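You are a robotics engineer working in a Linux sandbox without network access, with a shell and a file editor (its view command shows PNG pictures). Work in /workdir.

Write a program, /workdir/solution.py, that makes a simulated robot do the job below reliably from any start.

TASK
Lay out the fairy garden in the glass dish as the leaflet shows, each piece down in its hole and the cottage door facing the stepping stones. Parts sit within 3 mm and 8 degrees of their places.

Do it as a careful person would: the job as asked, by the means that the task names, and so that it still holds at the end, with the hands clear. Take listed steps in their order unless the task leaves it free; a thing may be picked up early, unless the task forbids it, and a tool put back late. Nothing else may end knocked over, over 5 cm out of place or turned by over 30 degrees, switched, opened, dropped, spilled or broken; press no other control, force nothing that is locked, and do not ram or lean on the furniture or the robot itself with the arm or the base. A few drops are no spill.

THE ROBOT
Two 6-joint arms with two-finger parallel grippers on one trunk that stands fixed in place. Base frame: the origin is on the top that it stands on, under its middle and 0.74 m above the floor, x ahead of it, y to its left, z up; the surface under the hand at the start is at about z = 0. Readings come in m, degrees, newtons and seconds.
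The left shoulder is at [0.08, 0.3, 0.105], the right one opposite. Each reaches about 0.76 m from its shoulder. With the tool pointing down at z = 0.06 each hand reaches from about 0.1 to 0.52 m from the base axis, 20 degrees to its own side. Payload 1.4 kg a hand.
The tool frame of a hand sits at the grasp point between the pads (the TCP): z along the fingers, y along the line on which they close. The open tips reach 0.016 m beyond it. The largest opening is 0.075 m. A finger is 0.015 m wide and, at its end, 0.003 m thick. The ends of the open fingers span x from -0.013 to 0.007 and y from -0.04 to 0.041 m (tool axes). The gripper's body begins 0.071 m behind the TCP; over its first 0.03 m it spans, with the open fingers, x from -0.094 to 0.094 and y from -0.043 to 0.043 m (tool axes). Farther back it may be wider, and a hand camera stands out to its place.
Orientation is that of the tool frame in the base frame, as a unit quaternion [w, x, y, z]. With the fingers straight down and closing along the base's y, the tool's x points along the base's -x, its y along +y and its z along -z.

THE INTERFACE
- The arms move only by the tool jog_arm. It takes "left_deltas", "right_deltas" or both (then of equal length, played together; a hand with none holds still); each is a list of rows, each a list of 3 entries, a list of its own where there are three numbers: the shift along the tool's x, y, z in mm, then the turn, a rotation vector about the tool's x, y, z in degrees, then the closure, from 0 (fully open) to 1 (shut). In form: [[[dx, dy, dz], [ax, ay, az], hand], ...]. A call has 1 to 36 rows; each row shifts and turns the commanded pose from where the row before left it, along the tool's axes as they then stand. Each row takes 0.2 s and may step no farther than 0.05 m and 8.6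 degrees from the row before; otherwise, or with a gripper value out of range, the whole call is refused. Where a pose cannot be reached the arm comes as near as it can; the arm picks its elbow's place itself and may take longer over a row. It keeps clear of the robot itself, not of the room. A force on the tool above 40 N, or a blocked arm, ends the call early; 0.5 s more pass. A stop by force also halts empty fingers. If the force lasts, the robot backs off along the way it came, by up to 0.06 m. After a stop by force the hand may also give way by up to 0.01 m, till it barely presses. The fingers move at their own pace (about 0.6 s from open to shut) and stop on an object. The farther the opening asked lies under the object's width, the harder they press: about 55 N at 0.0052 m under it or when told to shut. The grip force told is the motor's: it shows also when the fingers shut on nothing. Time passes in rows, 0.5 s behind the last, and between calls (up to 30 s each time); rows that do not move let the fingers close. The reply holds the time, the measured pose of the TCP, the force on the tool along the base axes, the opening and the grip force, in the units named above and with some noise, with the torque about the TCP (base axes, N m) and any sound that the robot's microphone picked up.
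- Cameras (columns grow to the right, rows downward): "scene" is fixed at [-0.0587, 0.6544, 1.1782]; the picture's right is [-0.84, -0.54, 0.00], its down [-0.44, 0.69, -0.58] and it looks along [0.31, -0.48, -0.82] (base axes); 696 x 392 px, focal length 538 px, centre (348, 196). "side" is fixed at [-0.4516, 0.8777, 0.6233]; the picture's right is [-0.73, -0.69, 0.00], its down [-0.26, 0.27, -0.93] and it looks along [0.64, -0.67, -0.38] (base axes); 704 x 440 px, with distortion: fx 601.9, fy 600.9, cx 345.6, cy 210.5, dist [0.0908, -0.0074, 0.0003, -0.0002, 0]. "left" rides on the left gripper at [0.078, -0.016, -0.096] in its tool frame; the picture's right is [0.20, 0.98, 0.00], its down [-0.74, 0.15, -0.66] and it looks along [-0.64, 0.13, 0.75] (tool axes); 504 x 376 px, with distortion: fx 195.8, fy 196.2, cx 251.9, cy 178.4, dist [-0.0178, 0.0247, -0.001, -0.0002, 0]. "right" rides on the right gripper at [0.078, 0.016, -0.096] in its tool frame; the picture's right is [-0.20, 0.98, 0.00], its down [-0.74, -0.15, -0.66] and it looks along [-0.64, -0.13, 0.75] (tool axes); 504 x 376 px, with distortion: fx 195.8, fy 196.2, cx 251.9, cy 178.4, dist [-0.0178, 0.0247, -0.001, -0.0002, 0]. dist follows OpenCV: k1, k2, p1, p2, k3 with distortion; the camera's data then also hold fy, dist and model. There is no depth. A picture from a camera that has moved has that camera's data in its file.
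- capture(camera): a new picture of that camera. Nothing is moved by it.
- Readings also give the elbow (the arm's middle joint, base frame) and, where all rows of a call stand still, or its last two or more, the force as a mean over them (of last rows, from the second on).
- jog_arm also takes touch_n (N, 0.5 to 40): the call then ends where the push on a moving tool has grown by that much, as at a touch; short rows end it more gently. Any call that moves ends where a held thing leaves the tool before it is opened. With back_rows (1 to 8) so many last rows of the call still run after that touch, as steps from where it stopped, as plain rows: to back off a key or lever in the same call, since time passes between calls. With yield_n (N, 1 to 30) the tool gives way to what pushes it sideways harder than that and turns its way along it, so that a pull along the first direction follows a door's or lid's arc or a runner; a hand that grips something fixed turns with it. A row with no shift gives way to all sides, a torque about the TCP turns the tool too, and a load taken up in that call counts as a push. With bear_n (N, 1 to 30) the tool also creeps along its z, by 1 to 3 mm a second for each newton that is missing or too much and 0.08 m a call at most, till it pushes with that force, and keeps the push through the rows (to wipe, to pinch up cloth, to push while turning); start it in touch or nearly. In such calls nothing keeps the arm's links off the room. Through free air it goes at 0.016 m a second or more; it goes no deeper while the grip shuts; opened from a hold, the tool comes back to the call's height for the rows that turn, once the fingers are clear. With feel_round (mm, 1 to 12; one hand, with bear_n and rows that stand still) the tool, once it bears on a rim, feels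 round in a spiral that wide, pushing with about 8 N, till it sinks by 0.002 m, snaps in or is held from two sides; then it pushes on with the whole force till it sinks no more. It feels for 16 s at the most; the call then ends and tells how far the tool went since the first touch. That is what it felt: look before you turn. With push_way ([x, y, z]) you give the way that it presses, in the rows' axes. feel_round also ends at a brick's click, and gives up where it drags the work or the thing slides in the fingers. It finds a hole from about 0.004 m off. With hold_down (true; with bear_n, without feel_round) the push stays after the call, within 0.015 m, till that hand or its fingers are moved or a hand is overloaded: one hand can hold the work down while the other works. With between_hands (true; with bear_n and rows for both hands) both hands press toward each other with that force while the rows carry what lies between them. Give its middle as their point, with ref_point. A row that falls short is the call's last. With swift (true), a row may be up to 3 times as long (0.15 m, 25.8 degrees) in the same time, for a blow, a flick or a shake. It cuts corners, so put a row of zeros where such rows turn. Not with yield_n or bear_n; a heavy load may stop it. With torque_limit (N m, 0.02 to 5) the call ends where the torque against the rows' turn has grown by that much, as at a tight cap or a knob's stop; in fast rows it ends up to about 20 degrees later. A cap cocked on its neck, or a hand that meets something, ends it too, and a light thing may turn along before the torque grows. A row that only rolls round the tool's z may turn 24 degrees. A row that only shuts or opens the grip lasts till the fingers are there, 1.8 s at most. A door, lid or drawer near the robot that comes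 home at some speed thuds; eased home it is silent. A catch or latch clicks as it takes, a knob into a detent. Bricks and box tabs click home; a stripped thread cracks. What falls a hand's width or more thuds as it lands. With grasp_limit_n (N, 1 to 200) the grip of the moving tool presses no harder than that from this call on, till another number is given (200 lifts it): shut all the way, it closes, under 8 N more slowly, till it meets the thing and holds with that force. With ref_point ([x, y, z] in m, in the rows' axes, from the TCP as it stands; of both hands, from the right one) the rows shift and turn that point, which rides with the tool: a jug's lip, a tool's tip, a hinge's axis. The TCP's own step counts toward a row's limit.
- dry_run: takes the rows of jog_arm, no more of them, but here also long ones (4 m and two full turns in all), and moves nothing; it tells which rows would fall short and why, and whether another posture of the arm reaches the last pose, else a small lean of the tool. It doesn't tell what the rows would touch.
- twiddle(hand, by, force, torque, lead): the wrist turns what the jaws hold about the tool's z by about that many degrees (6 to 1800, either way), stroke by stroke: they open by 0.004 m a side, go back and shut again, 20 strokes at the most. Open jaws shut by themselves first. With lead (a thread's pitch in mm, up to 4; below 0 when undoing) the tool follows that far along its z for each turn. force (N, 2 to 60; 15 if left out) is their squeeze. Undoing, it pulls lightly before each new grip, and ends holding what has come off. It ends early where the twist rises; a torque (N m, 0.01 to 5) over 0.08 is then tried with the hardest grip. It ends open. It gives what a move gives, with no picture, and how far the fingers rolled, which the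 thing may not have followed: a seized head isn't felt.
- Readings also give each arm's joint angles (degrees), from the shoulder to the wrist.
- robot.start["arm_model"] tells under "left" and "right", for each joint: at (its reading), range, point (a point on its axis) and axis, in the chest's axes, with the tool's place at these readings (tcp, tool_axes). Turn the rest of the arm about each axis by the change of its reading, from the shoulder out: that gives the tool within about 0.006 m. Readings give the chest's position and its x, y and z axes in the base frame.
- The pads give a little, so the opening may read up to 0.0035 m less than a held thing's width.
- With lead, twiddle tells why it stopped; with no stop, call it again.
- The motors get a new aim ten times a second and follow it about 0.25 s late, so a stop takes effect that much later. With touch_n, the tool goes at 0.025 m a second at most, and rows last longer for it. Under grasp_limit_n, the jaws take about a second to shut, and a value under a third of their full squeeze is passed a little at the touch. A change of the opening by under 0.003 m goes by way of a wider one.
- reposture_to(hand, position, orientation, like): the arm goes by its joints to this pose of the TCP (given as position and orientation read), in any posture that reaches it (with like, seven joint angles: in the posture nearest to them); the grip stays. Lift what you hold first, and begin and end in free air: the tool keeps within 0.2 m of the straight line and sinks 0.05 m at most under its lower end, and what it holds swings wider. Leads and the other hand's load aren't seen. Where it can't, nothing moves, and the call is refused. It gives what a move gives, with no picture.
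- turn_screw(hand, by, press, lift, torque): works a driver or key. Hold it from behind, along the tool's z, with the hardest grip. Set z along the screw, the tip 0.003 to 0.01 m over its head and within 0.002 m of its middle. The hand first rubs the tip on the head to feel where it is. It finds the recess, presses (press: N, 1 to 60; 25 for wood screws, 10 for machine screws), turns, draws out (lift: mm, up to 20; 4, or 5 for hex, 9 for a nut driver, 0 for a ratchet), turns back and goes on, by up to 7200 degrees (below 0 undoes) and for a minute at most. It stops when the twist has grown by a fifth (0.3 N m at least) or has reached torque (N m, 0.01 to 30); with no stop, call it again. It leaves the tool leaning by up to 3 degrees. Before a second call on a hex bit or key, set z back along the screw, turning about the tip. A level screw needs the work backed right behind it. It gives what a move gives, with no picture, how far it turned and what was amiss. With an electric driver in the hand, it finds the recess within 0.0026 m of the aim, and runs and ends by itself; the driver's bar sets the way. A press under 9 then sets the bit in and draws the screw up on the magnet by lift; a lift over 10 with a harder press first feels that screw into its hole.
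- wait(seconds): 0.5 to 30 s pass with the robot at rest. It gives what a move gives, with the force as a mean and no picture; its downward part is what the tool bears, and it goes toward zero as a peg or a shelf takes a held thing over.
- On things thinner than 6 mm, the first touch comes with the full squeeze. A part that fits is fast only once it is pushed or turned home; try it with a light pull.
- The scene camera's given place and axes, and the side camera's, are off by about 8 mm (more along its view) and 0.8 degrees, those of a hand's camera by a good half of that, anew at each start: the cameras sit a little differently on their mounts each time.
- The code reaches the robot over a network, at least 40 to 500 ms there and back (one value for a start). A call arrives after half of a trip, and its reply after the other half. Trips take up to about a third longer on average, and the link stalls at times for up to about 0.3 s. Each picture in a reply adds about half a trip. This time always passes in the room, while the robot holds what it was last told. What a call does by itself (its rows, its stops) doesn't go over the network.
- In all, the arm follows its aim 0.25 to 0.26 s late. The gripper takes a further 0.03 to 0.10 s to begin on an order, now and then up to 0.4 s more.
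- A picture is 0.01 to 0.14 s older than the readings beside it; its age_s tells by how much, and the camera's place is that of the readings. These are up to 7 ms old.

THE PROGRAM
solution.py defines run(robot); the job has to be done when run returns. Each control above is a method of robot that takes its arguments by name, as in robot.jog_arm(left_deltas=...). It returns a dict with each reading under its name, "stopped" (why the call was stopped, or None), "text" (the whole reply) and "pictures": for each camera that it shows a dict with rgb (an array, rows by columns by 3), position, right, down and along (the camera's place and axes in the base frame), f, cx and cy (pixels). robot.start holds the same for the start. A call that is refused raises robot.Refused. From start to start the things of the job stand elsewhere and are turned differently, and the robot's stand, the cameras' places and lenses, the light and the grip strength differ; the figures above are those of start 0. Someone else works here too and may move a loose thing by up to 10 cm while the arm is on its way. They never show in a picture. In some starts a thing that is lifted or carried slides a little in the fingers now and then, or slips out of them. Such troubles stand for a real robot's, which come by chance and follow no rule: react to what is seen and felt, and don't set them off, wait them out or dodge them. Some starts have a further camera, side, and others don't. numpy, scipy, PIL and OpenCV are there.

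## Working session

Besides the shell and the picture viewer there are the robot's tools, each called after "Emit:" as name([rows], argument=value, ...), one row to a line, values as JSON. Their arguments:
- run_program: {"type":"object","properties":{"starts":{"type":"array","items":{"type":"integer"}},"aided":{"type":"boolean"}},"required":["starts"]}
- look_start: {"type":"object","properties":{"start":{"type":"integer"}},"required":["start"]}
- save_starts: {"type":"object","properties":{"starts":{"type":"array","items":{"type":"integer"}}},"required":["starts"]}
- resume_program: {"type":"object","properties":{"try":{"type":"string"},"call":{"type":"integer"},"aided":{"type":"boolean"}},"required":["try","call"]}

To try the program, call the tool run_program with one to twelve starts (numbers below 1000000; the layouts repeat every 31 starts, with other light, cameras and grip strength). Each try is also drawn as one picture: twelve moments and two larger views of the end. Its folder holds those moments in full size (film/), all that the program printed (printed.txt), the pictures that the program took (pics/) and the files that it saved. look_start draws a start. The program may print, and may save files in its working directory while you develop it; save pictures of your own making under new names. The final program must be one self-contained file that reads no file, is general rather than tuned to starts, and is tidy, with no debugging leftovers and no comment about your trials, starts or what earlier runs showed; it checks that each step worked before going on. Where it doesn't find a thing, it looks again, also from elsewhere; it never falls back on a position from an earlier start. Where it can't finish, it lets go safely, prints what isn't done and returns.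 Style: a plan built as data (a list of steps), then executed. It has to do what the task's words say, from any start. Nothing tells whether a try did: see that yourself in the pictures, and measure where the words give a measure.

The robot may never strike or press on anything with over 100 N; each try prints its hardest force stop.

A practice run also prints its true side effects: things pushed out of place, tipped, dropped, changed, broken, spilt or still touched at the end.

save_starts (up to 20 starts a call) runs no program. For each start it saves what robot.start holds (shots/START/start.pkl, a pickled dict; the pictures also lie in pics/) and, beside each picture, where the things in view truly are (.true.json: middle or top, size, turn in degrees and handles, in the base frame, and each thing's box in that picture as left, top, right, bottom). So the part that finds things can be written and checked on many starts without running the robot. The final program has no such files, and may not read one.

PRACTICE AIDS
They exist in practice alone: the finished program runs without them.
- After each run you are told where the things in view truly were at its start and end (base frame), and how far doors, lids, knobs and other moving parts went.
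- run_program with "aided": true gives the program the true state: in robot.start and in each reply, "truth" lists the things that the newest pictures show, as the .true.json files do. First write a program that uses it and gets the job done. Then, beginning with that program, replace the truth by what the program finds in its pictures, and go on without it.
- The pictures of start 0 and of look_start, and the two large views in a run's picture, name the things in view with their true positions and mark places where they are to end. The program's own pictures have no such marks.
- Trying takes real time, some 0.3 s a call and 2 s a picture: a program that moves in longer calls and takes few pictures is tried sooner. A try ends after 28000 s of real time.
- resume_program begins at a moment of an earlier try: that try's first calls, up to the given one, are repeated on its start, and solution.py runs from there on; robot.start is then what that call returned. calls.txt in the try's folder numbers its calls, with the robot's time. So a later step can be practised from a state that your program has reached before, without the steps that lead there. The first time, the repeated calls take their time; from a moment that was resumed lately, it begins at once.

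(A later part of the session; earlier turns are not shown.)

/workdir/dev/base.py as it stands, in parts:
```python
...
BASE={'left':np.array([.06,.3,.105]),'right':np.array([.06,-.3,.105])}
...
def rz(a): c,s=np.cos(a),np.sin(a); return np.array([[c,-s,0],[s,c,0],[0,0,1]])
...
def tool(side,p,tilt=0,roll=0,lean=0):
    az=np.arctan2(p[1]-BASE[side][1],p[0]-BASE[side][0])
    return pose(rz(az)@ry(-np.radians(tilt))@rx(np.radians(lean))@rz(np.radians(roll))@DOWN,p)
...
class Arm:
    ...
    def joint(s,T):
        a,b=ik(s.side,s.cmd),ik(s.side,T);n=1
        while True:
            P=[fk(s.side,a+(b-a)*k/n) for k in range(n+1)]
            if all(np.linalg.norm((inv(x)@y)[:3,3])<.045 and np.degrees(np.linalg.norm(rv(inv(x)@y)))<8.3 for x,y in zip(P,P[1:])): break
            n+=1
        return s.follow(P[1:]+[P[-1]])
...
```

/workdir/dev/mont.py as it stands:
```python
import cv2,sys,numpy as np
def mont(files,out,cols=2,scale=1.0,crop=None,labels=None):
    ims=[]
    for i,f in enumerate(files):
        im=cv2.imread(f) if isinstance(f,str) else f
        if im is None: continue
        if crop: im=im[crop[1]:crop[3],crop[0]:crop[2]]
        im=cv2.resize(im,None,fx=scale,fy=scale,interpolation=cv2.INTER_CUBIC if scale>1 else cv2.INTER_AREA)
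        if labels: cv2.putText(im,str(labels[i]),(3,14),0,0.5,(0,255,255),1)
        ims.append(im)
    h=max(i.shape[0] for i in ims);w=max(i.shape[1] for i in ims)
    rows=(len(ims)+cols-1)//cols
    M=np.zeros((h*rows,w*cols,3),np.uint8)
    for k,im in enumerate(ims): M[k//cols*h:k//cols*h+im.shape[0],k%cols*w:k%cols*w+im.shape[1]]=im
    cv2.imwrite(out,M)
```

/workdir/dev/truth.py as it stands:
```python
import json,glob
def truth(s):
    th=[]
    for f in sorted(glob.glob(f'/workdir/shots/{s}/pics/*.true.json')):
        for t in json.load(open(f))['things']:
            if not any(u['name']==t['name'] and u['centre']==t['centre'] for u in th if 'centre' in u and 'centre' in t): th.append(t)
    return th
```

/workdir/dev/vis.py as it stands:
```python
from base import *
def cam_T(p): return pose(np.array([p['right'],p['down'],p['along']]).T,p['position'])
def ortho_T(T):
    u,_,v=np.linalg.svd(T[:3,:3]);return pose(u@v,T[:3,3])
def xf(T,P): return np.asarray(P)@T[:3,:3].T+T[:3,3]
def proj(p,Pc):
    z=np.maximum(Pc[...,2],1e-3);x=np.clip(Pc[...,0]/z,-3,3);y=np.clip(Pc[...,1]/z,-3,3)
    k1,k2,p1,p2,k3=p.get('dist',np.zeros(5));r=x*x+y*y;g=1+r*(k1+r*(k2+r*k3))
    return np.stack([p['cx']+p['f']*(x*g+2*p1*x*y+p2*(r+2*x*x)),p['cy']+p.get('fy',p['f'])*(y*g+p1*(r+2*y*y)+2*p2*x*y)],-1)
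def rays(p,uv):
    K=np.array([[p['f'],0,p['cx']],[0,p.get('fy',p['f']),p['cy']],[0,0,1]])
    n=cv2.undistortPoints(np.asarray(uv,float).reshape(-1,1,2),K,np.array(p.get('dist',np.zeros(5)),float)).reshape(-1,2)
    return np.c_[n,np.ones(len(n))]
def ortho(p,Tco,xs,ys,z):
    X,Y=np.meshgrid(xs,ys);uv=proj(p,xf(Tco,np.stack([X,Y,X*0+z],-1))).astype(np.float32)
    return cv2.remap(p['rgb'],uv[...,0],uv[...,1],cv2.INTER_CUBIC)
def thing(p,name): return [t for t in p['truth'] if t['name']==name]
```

View /workdir/start0/pics/000_scene.png

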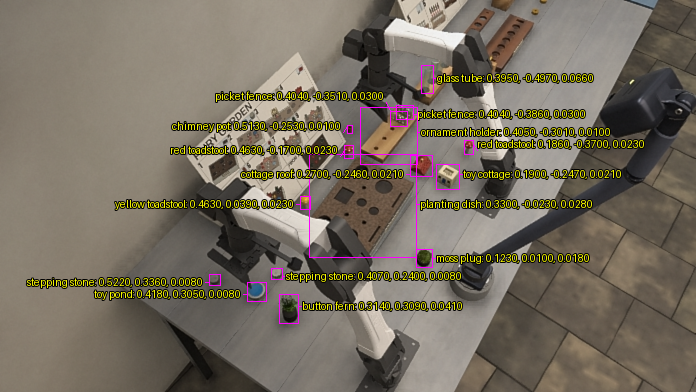

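```bash
cd /workdir; ls tmp | head -80; cat dev/cu.py; cat dev/kc3.py; python -c "
import pickle
L=pickle.load(open('runs/005_start33/log.pkl','rb'))
print(len(L));print([ (p['side'][0],p['tag']) for p in L]);print({k:(v if k not in('rgb','truth') else None) for k,v in L[20].items()})
print(L[20]['truth'][:3])
"
```

```text
H.pkl
V.pkl
V2.pkl
a.png
b.png
import sys;sys.path.insert(0,'/workdir/dev')
from mont import *
from vis import *
def crops(run,names,h=50):
    o=[];lab=[]
    for i,p in enumerate(pickle.load(open(f'/workdir/runs/{run}/log.pkl','rb'))):
        if p['tag'] in names:
            u=proj(p,xf(inv(cam_T(p)),p['thing']['centre']))
            o.append(cv2.getRectSubPix(p['rgb'],(2*h+1,2*h+1),tuple(np.round(u)))[::-1,::-1,::-1].copy());lab.append(f'{run[9:]}:{i}')
    return o,lab
if __name__=='__main__':
    a,b=crops('005_start33',['toy pond','moss plug','button fern']);c,d=crops('005_start5',['stepping stone'])
    mont(a+c,'/workdir/tmp/a.png',4,3.4,labels=b+d)
    a,b=crops('005_start7',['toy cottage','chimney pot','picket fence']);c,d=crops('005_start5',['red toadstool','cottage roof'])
    mont(a+c,'/workdir/tmp/b.png',4,3.4,labels=b+d)
from ba import *
V=pickle.load(open('/workdir/tmp/V2.pkl','rb'))
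AX=[2,1,1,1,0,2]
def grav(h,q):
    F=frames(h,q);ms=[(1,1.3,(0,0,.13)),(2,1.0,(-.05,0,.12)),(3,.45,(-.04,0,.06)),(4,.4,(0,0,.01)),(5,.7,(.015,0,.08))]
    t=np.zeros(6)
    for j in range(6):
        for k,m,c in ms:
            if k>=j: t[j]+=np.cross(xf(F[k],c)-F[j][:3,3],[0,0,-9.8*m])@F[j][:3,AX[j]]
    return t
for p in V: p['g']=grav(p['side'],p['q'])
blocks={'off':(6,.03),'mr':(3,.008),'mt':(3,.004),'dish':(6,None),'comp':(6,.01),'sgn':(6,.01),'fr':(6,.5),'gain':(6,.02),'base':(2,.01),'poff':(6,.03),'link':(12,.003),'bt':(3,.01),'scale':(1,.01)}
def run(W,use,show=False):
    sig=np.concatenate([np.full(blocks[b][0],blocks[b][1]) if b!='dish' else [1e-5,1e-5,.005,.0004,.0004,.003] for b in use])
    def un(x):
        d={b:np.zeros(blocks[b][0]) for b in blocks};k=0
        for b in use: d[b]=(x*sig)[k:k+blocks[b][0]];k+=blocks[b][0]
        return d
    def res(x):
        d=un(x);o=[]
        for p in W:
            q=p['q']+d['off']+d['comp']*p['g']+d['sgn']*np.tanh(p['g']/.05)+d['fr']*(p['q']-p['qc'])+d['gain']*(p['q']-[0,.4,1.3,1.2,0,0])
            F=frames(p['side'],q);C=F[-1].copy();C[:3,3]=fk(p['side'],q+d['poff'])[:3,3]+d['bt']+sum(F[k+1][:3,:3]@d['link'][3*k:3*k+3] for k in range(4));C=C@p['MT']@dT(np.r_[d['mr'],d['mt']]);X=inv(p['Tcd']);X[:3,3]*=1+d['scale'];M=p['D']@dT(d['dish']+np.r_[d['base'],0,0,0,0])@X
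            E=inv(C@inv(p['MT']))@M@inv(p['MT']);o.append(np.r_[np.degrees(rv(E)),E[:3,3]*1000])
        return np.array(o)
    r=least_squares(lambda x:np.r_[(res(x)/[.2,.2,.2,.5,.5,.5]).ravel(),x],np.zeros(len(sig)),loss='soft_l1',f_scale=2)
    print('  ',use[4:],np.sqrt((res(r.x)**2).mean(0)).round(2))
    if show: print({b:(un(r.x)[b]*(57.3 if b in('off','mr','comp','sgn','poff') else 1000)).round(1).tolist() for b in use})
for rn in sorted({p['run'] for p in V}):
  for h in('left','right'):
    W=[p for p in V if p['run']==rn and p['side']==h];print(rn,h,len(W))
    b=['off','mr','mt','dish']
    if 'start2' in rn: continue
    for e in(['fr','bt','scale'],['fr','bt','link'],['fr','bt','poff'],['fr','bt','comp'],['fr','bt','base'],['fr','bt','base','comp','scale']): run(W,b+e,len(e)==5)
59
[('r', 'scene'), ('l', 'dish'), ('l', 'dish'), ('l', 'dish'), ('l', 'dish'), ('l', 'dish'), ('l', 'dish'), ('l', 'dish'), ('l', 'dish'), ('l', 'button fern'), ('l', 'button fern'), ('l', 'button fern'), ('l', 'button fern'), ('l', 'toy pond'), ('l', 'toy pond'), ('l', 'toy pond'), ('l', 'toy pond'), ('l', 'moss plug'), ('l', 'moss plug'), ('l', 'moss plug'), ('l', 'moss plug'), ('r', 'dish'), ('r', 'dish'), ('r', 'dish'), ('r', 'dish'), ('r', 'dish'), ('r', 'dish'), ('r', 'dish'), ('r', 'dish'), ('r', 'chimney pot'), ('r', 'chimney pot'), ('r', 'chimney pot'), ('r', 'chimney pot'), ('r', 'cottage roof'), ('r', 'cottage roof'), ('r', 'cottage roof'), ('r', 'cottage roof'), ('r', 'toy cottage'), ('r', 'toy cottage'), ('r', 'toy cottage'), ('r', 'toy cottage'), ('r', 'picket fence'), ('r', 'picket fence'), ('r', 'picket fence'), ('r', 'picket fence'), ('r', 'yellow toadstool'), ('r', 'yellow toadstool'), ('r', 'yellow toadstool'), ('r', 'yellow toadstool'), ('l', 'grip'), ('r', 'grip'),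 ('l', 'grip'), ('r', 'grip'), ('l', 'grip'), ('r', 'grip'), ('l', 'grip'), ('r', 'grip'), ('l', 'grip'), ('r', 'grip')]
{'position': array([0.2882, 0.217 , 0.1886]), 'right': array([-0.9229, -0.3768, -0.0799]), 'down': array([-0.3377,  0.6917,  0.6384]), 'along': array([-0.1852,  0.6161, -0.7655]), 'f': 195.8, 'cx': 251.9, 'cy': 178.4, 'fy': 196.2, 'dist': array([-0.0178,  0.0247, -0.001 , -0.0002,  0.    ]), 'model': 'radial', 'age_s': 0.116, 'rgb': None, 'side': 'left', 'cam': 'left', 'tag': 'moss plug', 'T': array([[ 0.18165006, -0.97999158,  0.08136191,  0.2657    ],
       [-0.98335215, -0.18141802,  0.01029776,  0.2926    ],
       [ 0.0046688 , -0.081878  , -0.99663142,  0.0906    ],
       [ 0.        ,  0.        ,  0.        ,  1.        ]]), 'cmd': array([[ 0.18805016, -0.97967968,  0.06974855,  0.2612566 ],
       [-0.98208473, -0.18843695,  0.00105149,  0.29121498],
       [ 0.01211308, -0.06869672, -0.99756405,  0.09014536],
       [ 0.        ,  0.        ,  0.        ,  1.        ]]), 'F': array([1.3, 0.2, 1. ]), 'w': 0.075, 'truth': None, 'joints': [-10.4, -19.9, 0.0, 129.0, 66.3, 89.9, 90.1], 'M': [0.05, -0.01, -0.02], 'thing': {'name': 'moss plug', 'centre': [0.259, 0.303, 0.018], 'size': [0.036, 0.036, 0.036], 'yaw': 130.0, 'tilt': 0, 'foot_top_z': [0.0, 0.036]}}
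[{'name': 'planting dish', 'centre': [0.275, -0.015, 0.028], 'size': [0.27, 0.184, 0.055], 'yaw': -83.0, 'tilt': 0, 'foot_top_z': [0.0, 0.055]}, {'name': 'stepping stone', 'centre': [0.559, 0.302, 0.008], 'size': [0.024, 0.024, 0.015], 'yaw': -120.0, 'tilt': 0, 'foot_top_z': [0.0, 0.015]}, {'name': 'stepping stone', 'centre': [0.435, -0.044, 0.008], 'size': [0.024, 0.024, 0.015], 'yaw': 176.0, 'tilt': 0, 'foot_top_z': [0.0, 0.015]}]
```

```bash
cd /workdir; python dev/cu.py; python -c "
import sys;sys.path.insert(0,'dev')
from mont import *
import pickle
L=pickle.load(open('runs/005_start33/log.pkl','rb'))
mont([L[i]['rgb'][...,::-1].copy() for i in (3,10,24,42,49,58)],'tmp/c.png',3,1.2)
"
```

```text
(no output)
```

View /workdir/tmp/a.png

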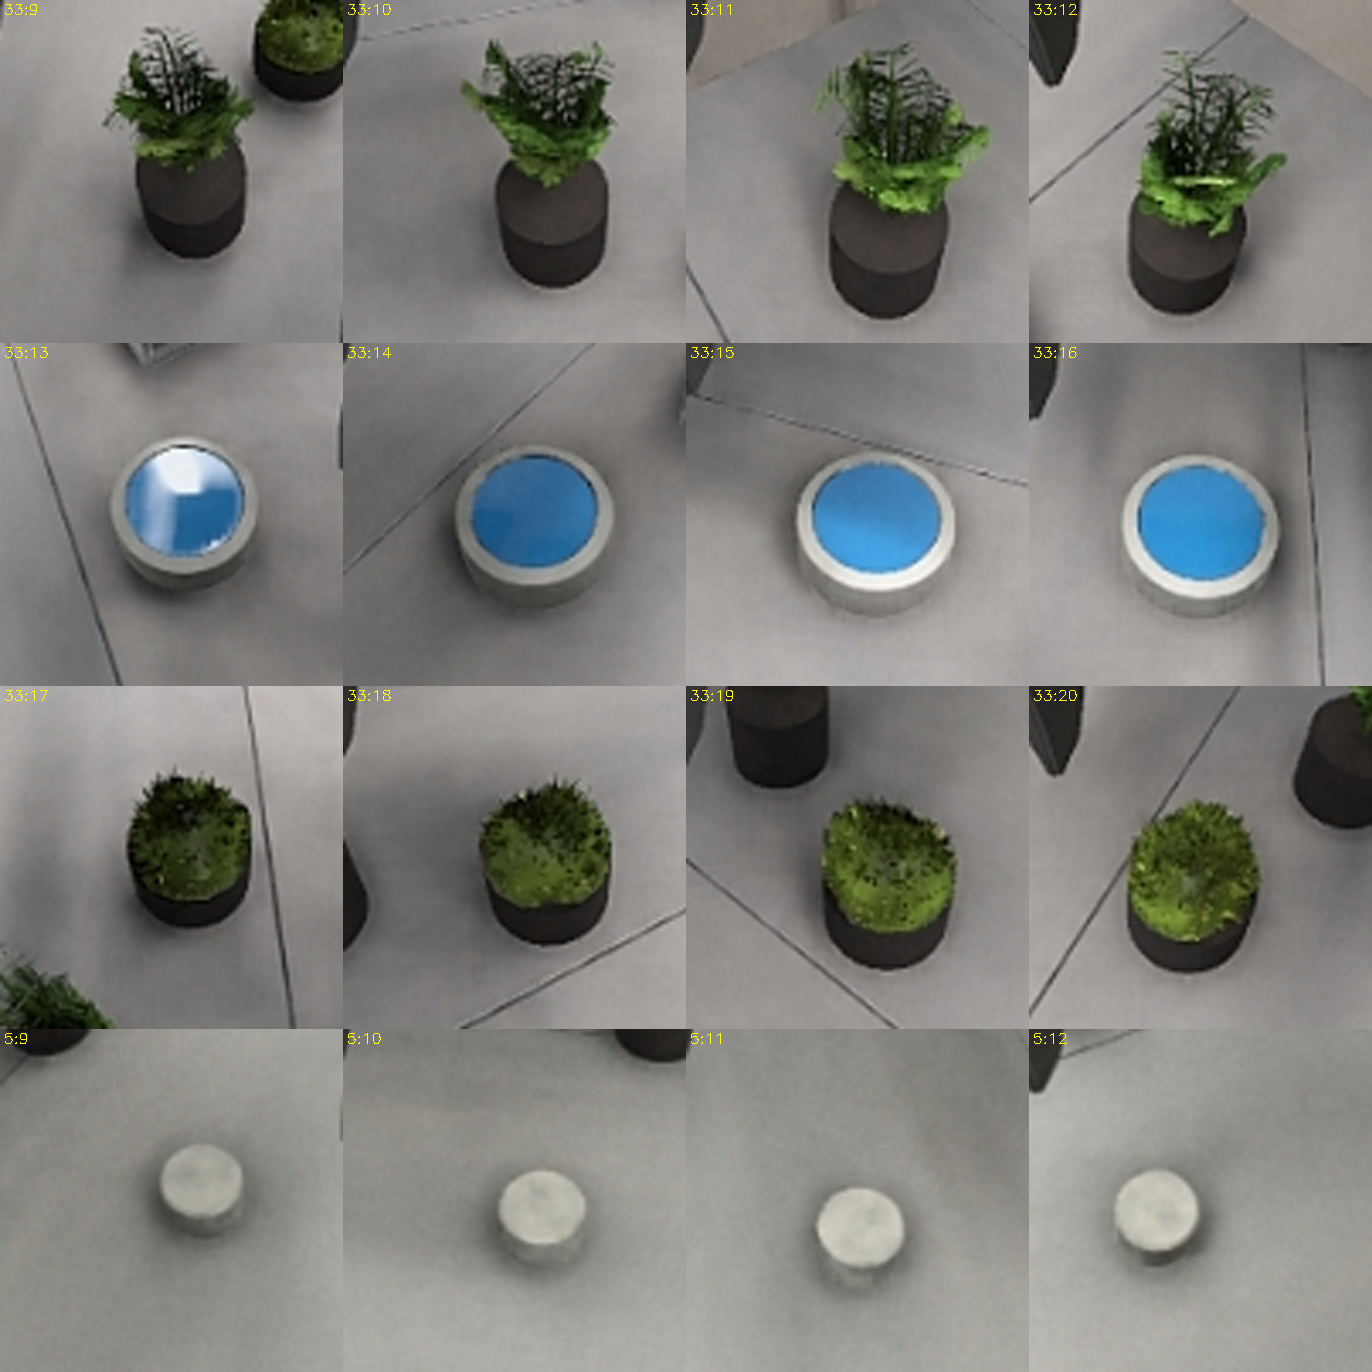

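View /workdir/tmp/b.png

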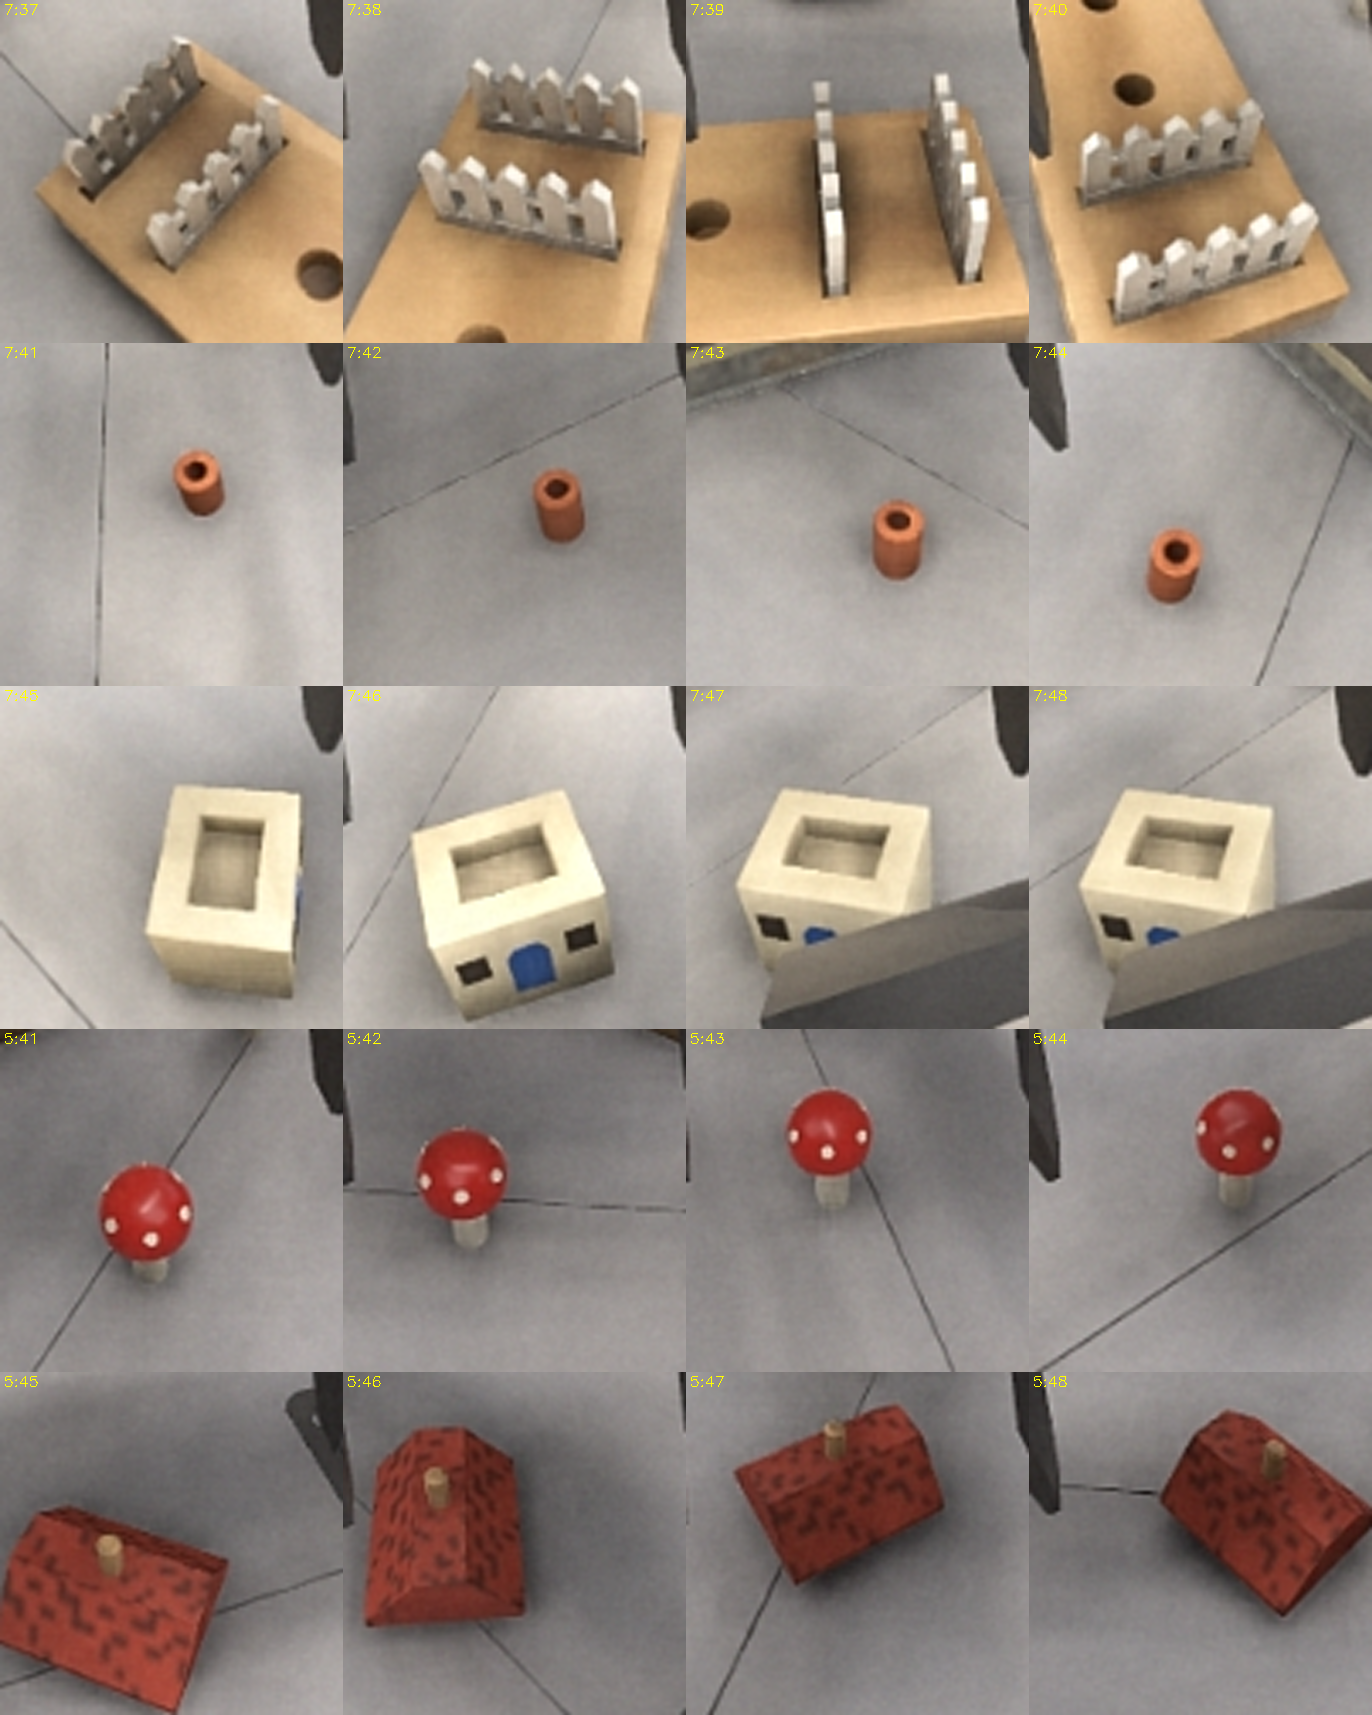

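View /workdir/tmp/c.png

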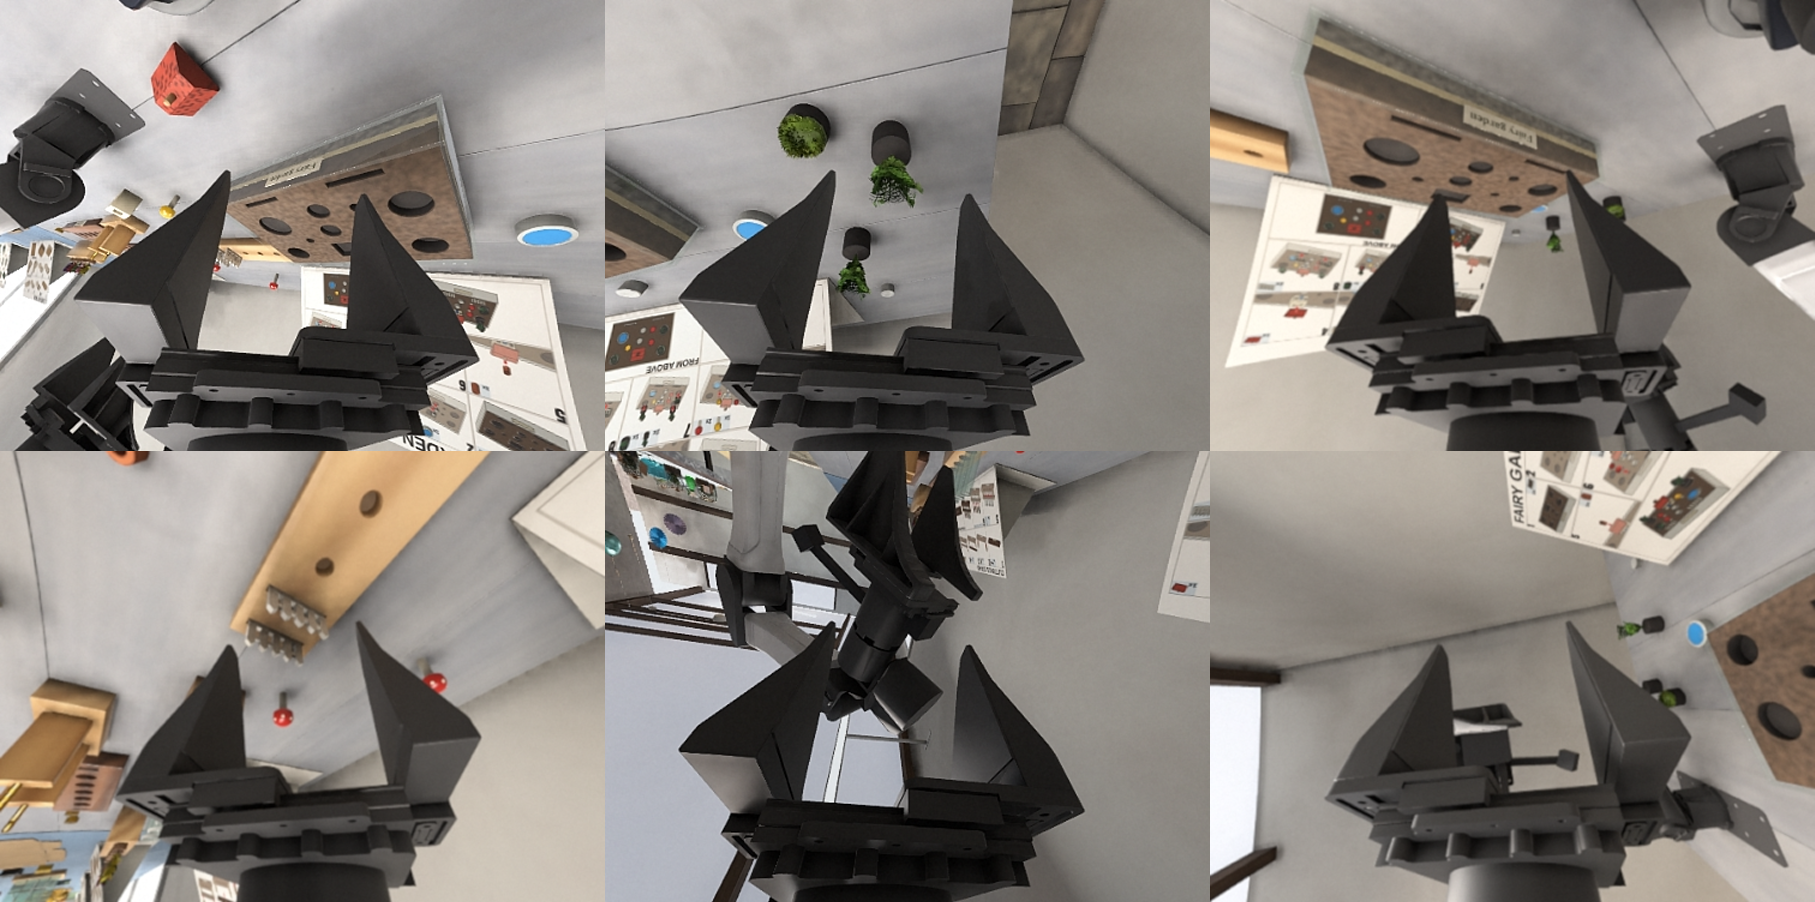

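```bash
cd /workdir; cat > dev/lay.py <<'E'
import sys;sys.path.insert(0,'/workdir/dev')
from truth import truth
import numpy as np,cv2,collections
im=np.full((700,1500,3),255,np.uint8)
def P(x,y): return (int(650-y*750),int(600-x*750))
names=collections.defaultdict(list)
PC=['stepping stone','toy pond','moss plug','button fern','toy cottage','cottage roof','chimney pot','red toadstool','yellow toadstool','picket fence']
for s in range(31):
    for t in truth(s):
        if 'centre' not in t: names[t['name']].append(t);continue
        names[t['name']].append(t);c=t['centre']
        if t['name'] in PC: cv2.putText(im,'spmfCRcryF'[PC.index(t['name'])],P(c[0],c[1]),0,.4,(0,0,200),1)
        else:
            a=np.radians(t['yaw']);u=np.array([np.cos(a),np.sin(a)])*t['size'][0]/2;v=np.array([-np.sin(a),np.cos(a)])*t['size'][1]/2
            col={'planting dish':(200,230,200),'ornament holder':(150,210,240)}.get(t['name'],(200,120,50))
            cv2.polylines(im,[np.array([P(*(c[:2]+i*u+j*v)) for i,j in((1,1),(1,-1),(-1,-1),(-1,1))])],True,col,1)
for y in(.3,-.3):
    for r in(.06,.3,.5): cv2.circle(im,P(.06,y),int(r*750),(0,0,0),1)
cv2.imwrite('tmp/a.png',im)
for n,v in names.items():
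    if n not in PC: print(n,len(v),{k:v[0][k] for k in v[0] if k not in('name','box')})
print([ (s,t['centre'][:2],t['yaw']) for s in range(31) for t in truth(s) if 'leaflet' in t['name'] and t['centre'][1]>-.4])
E
python dev/lay.py; python -c "
import sys;sys.path.insert(0,'dev')
from mont import *
import glob
mont([glob.glob(f'shots/{s}/pics/*scene.png')[0] for s in range(1,31,2)][:15],'tmp/b.png',3,.75,labels=list(range(1,31,2)))"
```

```text
planting dish 31 {'centre': [0.33, -0.023, 0.028], 'size': [0.27, 0.184, 0.055], 'yaw': -88.0, 'tilt': 0, 'foot_top_z': [0.0, 0.055]}
ornament holder 17 {'centre': [0.405, -0.301, 0.01], 'size': [0.2, 0.075, 0.02], 'yaw': -90.0, 'tilt': 0, 'foot_top_z': [0.0, 0.02]}
glass tube 14 {'centre': [0.395, -0.497, 0.066], 'size': [0.024, 0.024, 0.115], 'yaw': -90.0, 'tilt': 0, 'foot_top_z': [0.008, 0.123]}
oak upright 2 {'centre': [0.265, -0.255, 0.064], 'size': [0.016, 0.042, 0.103], 'yaw': -90.0, 'tilt': 0, 'foot_top_z': [0.012, 0.115]}
[]
```

View /workdir/tmp/a.png

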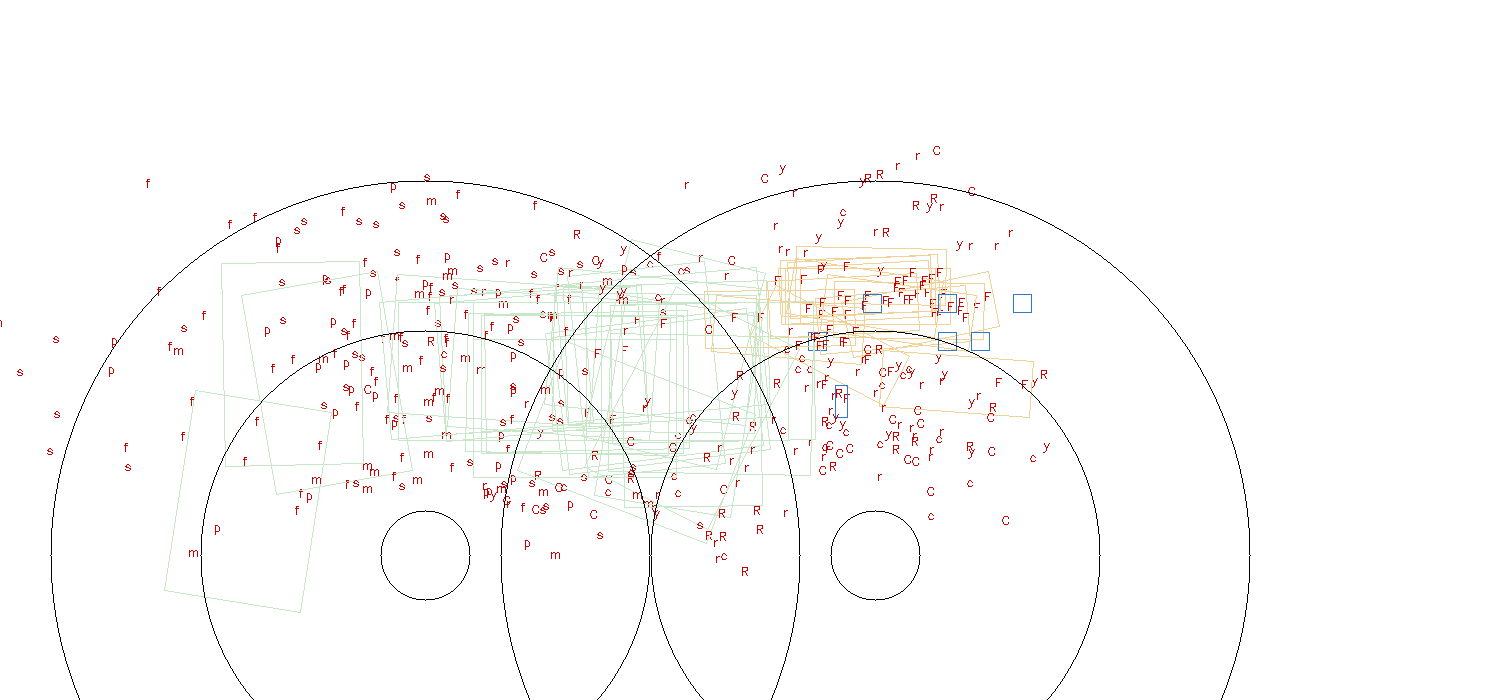

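View /workdir/tmp/b.png

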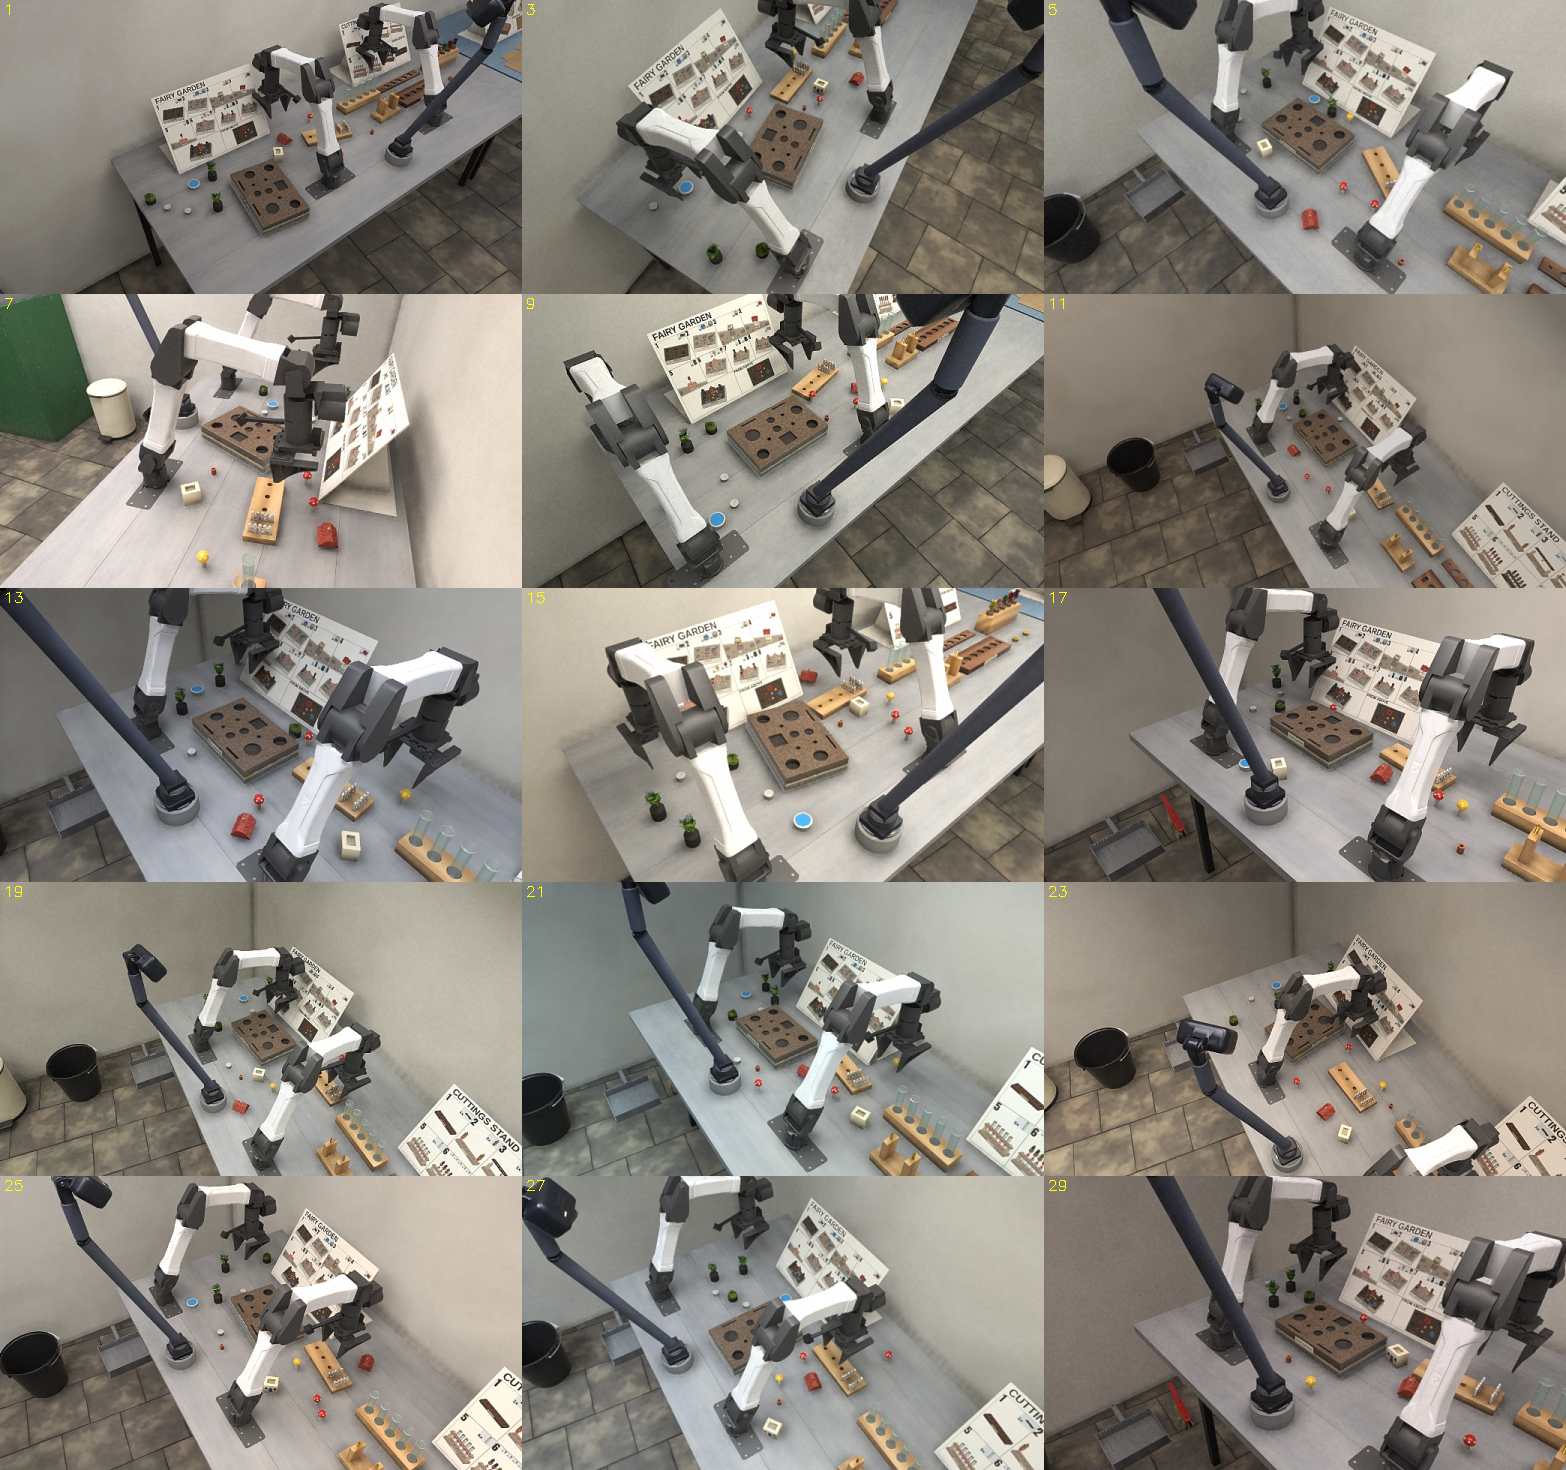

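```bash
cd /workdir; cat > dev/rec.py <<'E'
import pickle,sys,time
class Rec:
    def __init__(s,robot):
        s._r=robot;s.start=robot.start;s.Refused=robot.Refused;s._f=open('tape.pkl','wb');s.n=0
        pickle.dump(('start',{},dict(robot.start)),s._f)
    def __getattr__(s,name):
        def call(**kw):
            s.n+=1
            try: r=getattr(s._r,name)(**kw)
            except s.Refused as e:
                pickle.dump((name,kw,'refused '+str(e)),s._f);s._f.flush();raise
            pickle.dump((name,kw,dict(r)),s._f);s._f.flush();s.last=r
            if r.get('truth'): s.truth=r['truth']
            return r
        return call
def tape(run):
    import glob
    d=run if run.startswith('/') else sorted(glob.glob(f'/workdir/runs/*{run}'))[-1]
    with open(d+'/tape.pkl','rb') as f:
        while True:
            try: yield pickle.load(f)
            except Exception: return
class End(BaseException): pass
class Replay:
    class Refused(Exception): pass
    def __init__(s,run,stop=None): s._t=tape(run);s.start=next(s._t)[2];s.n=0;s.stop=stop;s.truth=s.start.get('truth')
    def __getattr__(s,name):
        def call(**kw):
            s.n+=1
            if s.stop and s.n>s.stop: raise End('stop')
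            try: n,k,r=next(s._t)
            except StopIteration: raise End('tape over')
            if n!=name: raise End(f'diverged at {s.n}: {name} vs {n}')
            if isinstance(r,str): raise s.Refused(r)
            if r.get('truth'): s.truth=r['truth']
            s.last=r
            return r
        return call
E
cat > solution.py <<'E'
import sys; sys.path.insert(0,'/workdir/dev')
from base import *
from rec import Rec
S=[(0,.2,.165,2,0,0),(60,.2,.165,2,15,0),(75,.32,.22,20,-15,0),(40,.3,.2,12,70,0),(30,.33,.22,20,10,0),(0,.33,.22,22,-10,0),(-35,.33,.22,20,10,0),(-40,.3,.2,12,-70,0),(-70,.3,.2,12,-10,0),(-65,.2,.165,2,15,0)]
def run(robot):
    sys.stdout=open('out.txt','w',buffering=1)
    robot=Rec(robot)
    A={h:Arm(robot,h) for h in('left','right')}
    def go(h,az,r,z,tilt,roll,lean):
        m=1 if h=='left' else -1
        T=tool(h,np.r_[BASE[h][:2],0]+rz(np.radians(az*m))@[r,0,z],tilt,roll*m,lean);A[h].joint(T)
    for h in A: go(h,15,.22,.24,20,0,0)
    robot.capture(camera='scene')
    for h in A:
        for s in S: go(h,*s);robot.capture(camera=h)
        go(h,15,.22,.24,20,0,0)
E
df -h /workdir | tail -1; du -sh runs shots
```

```text
/dev/vda        252G  2.0G   80G   3% /
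364M	runs
166M	shots
```

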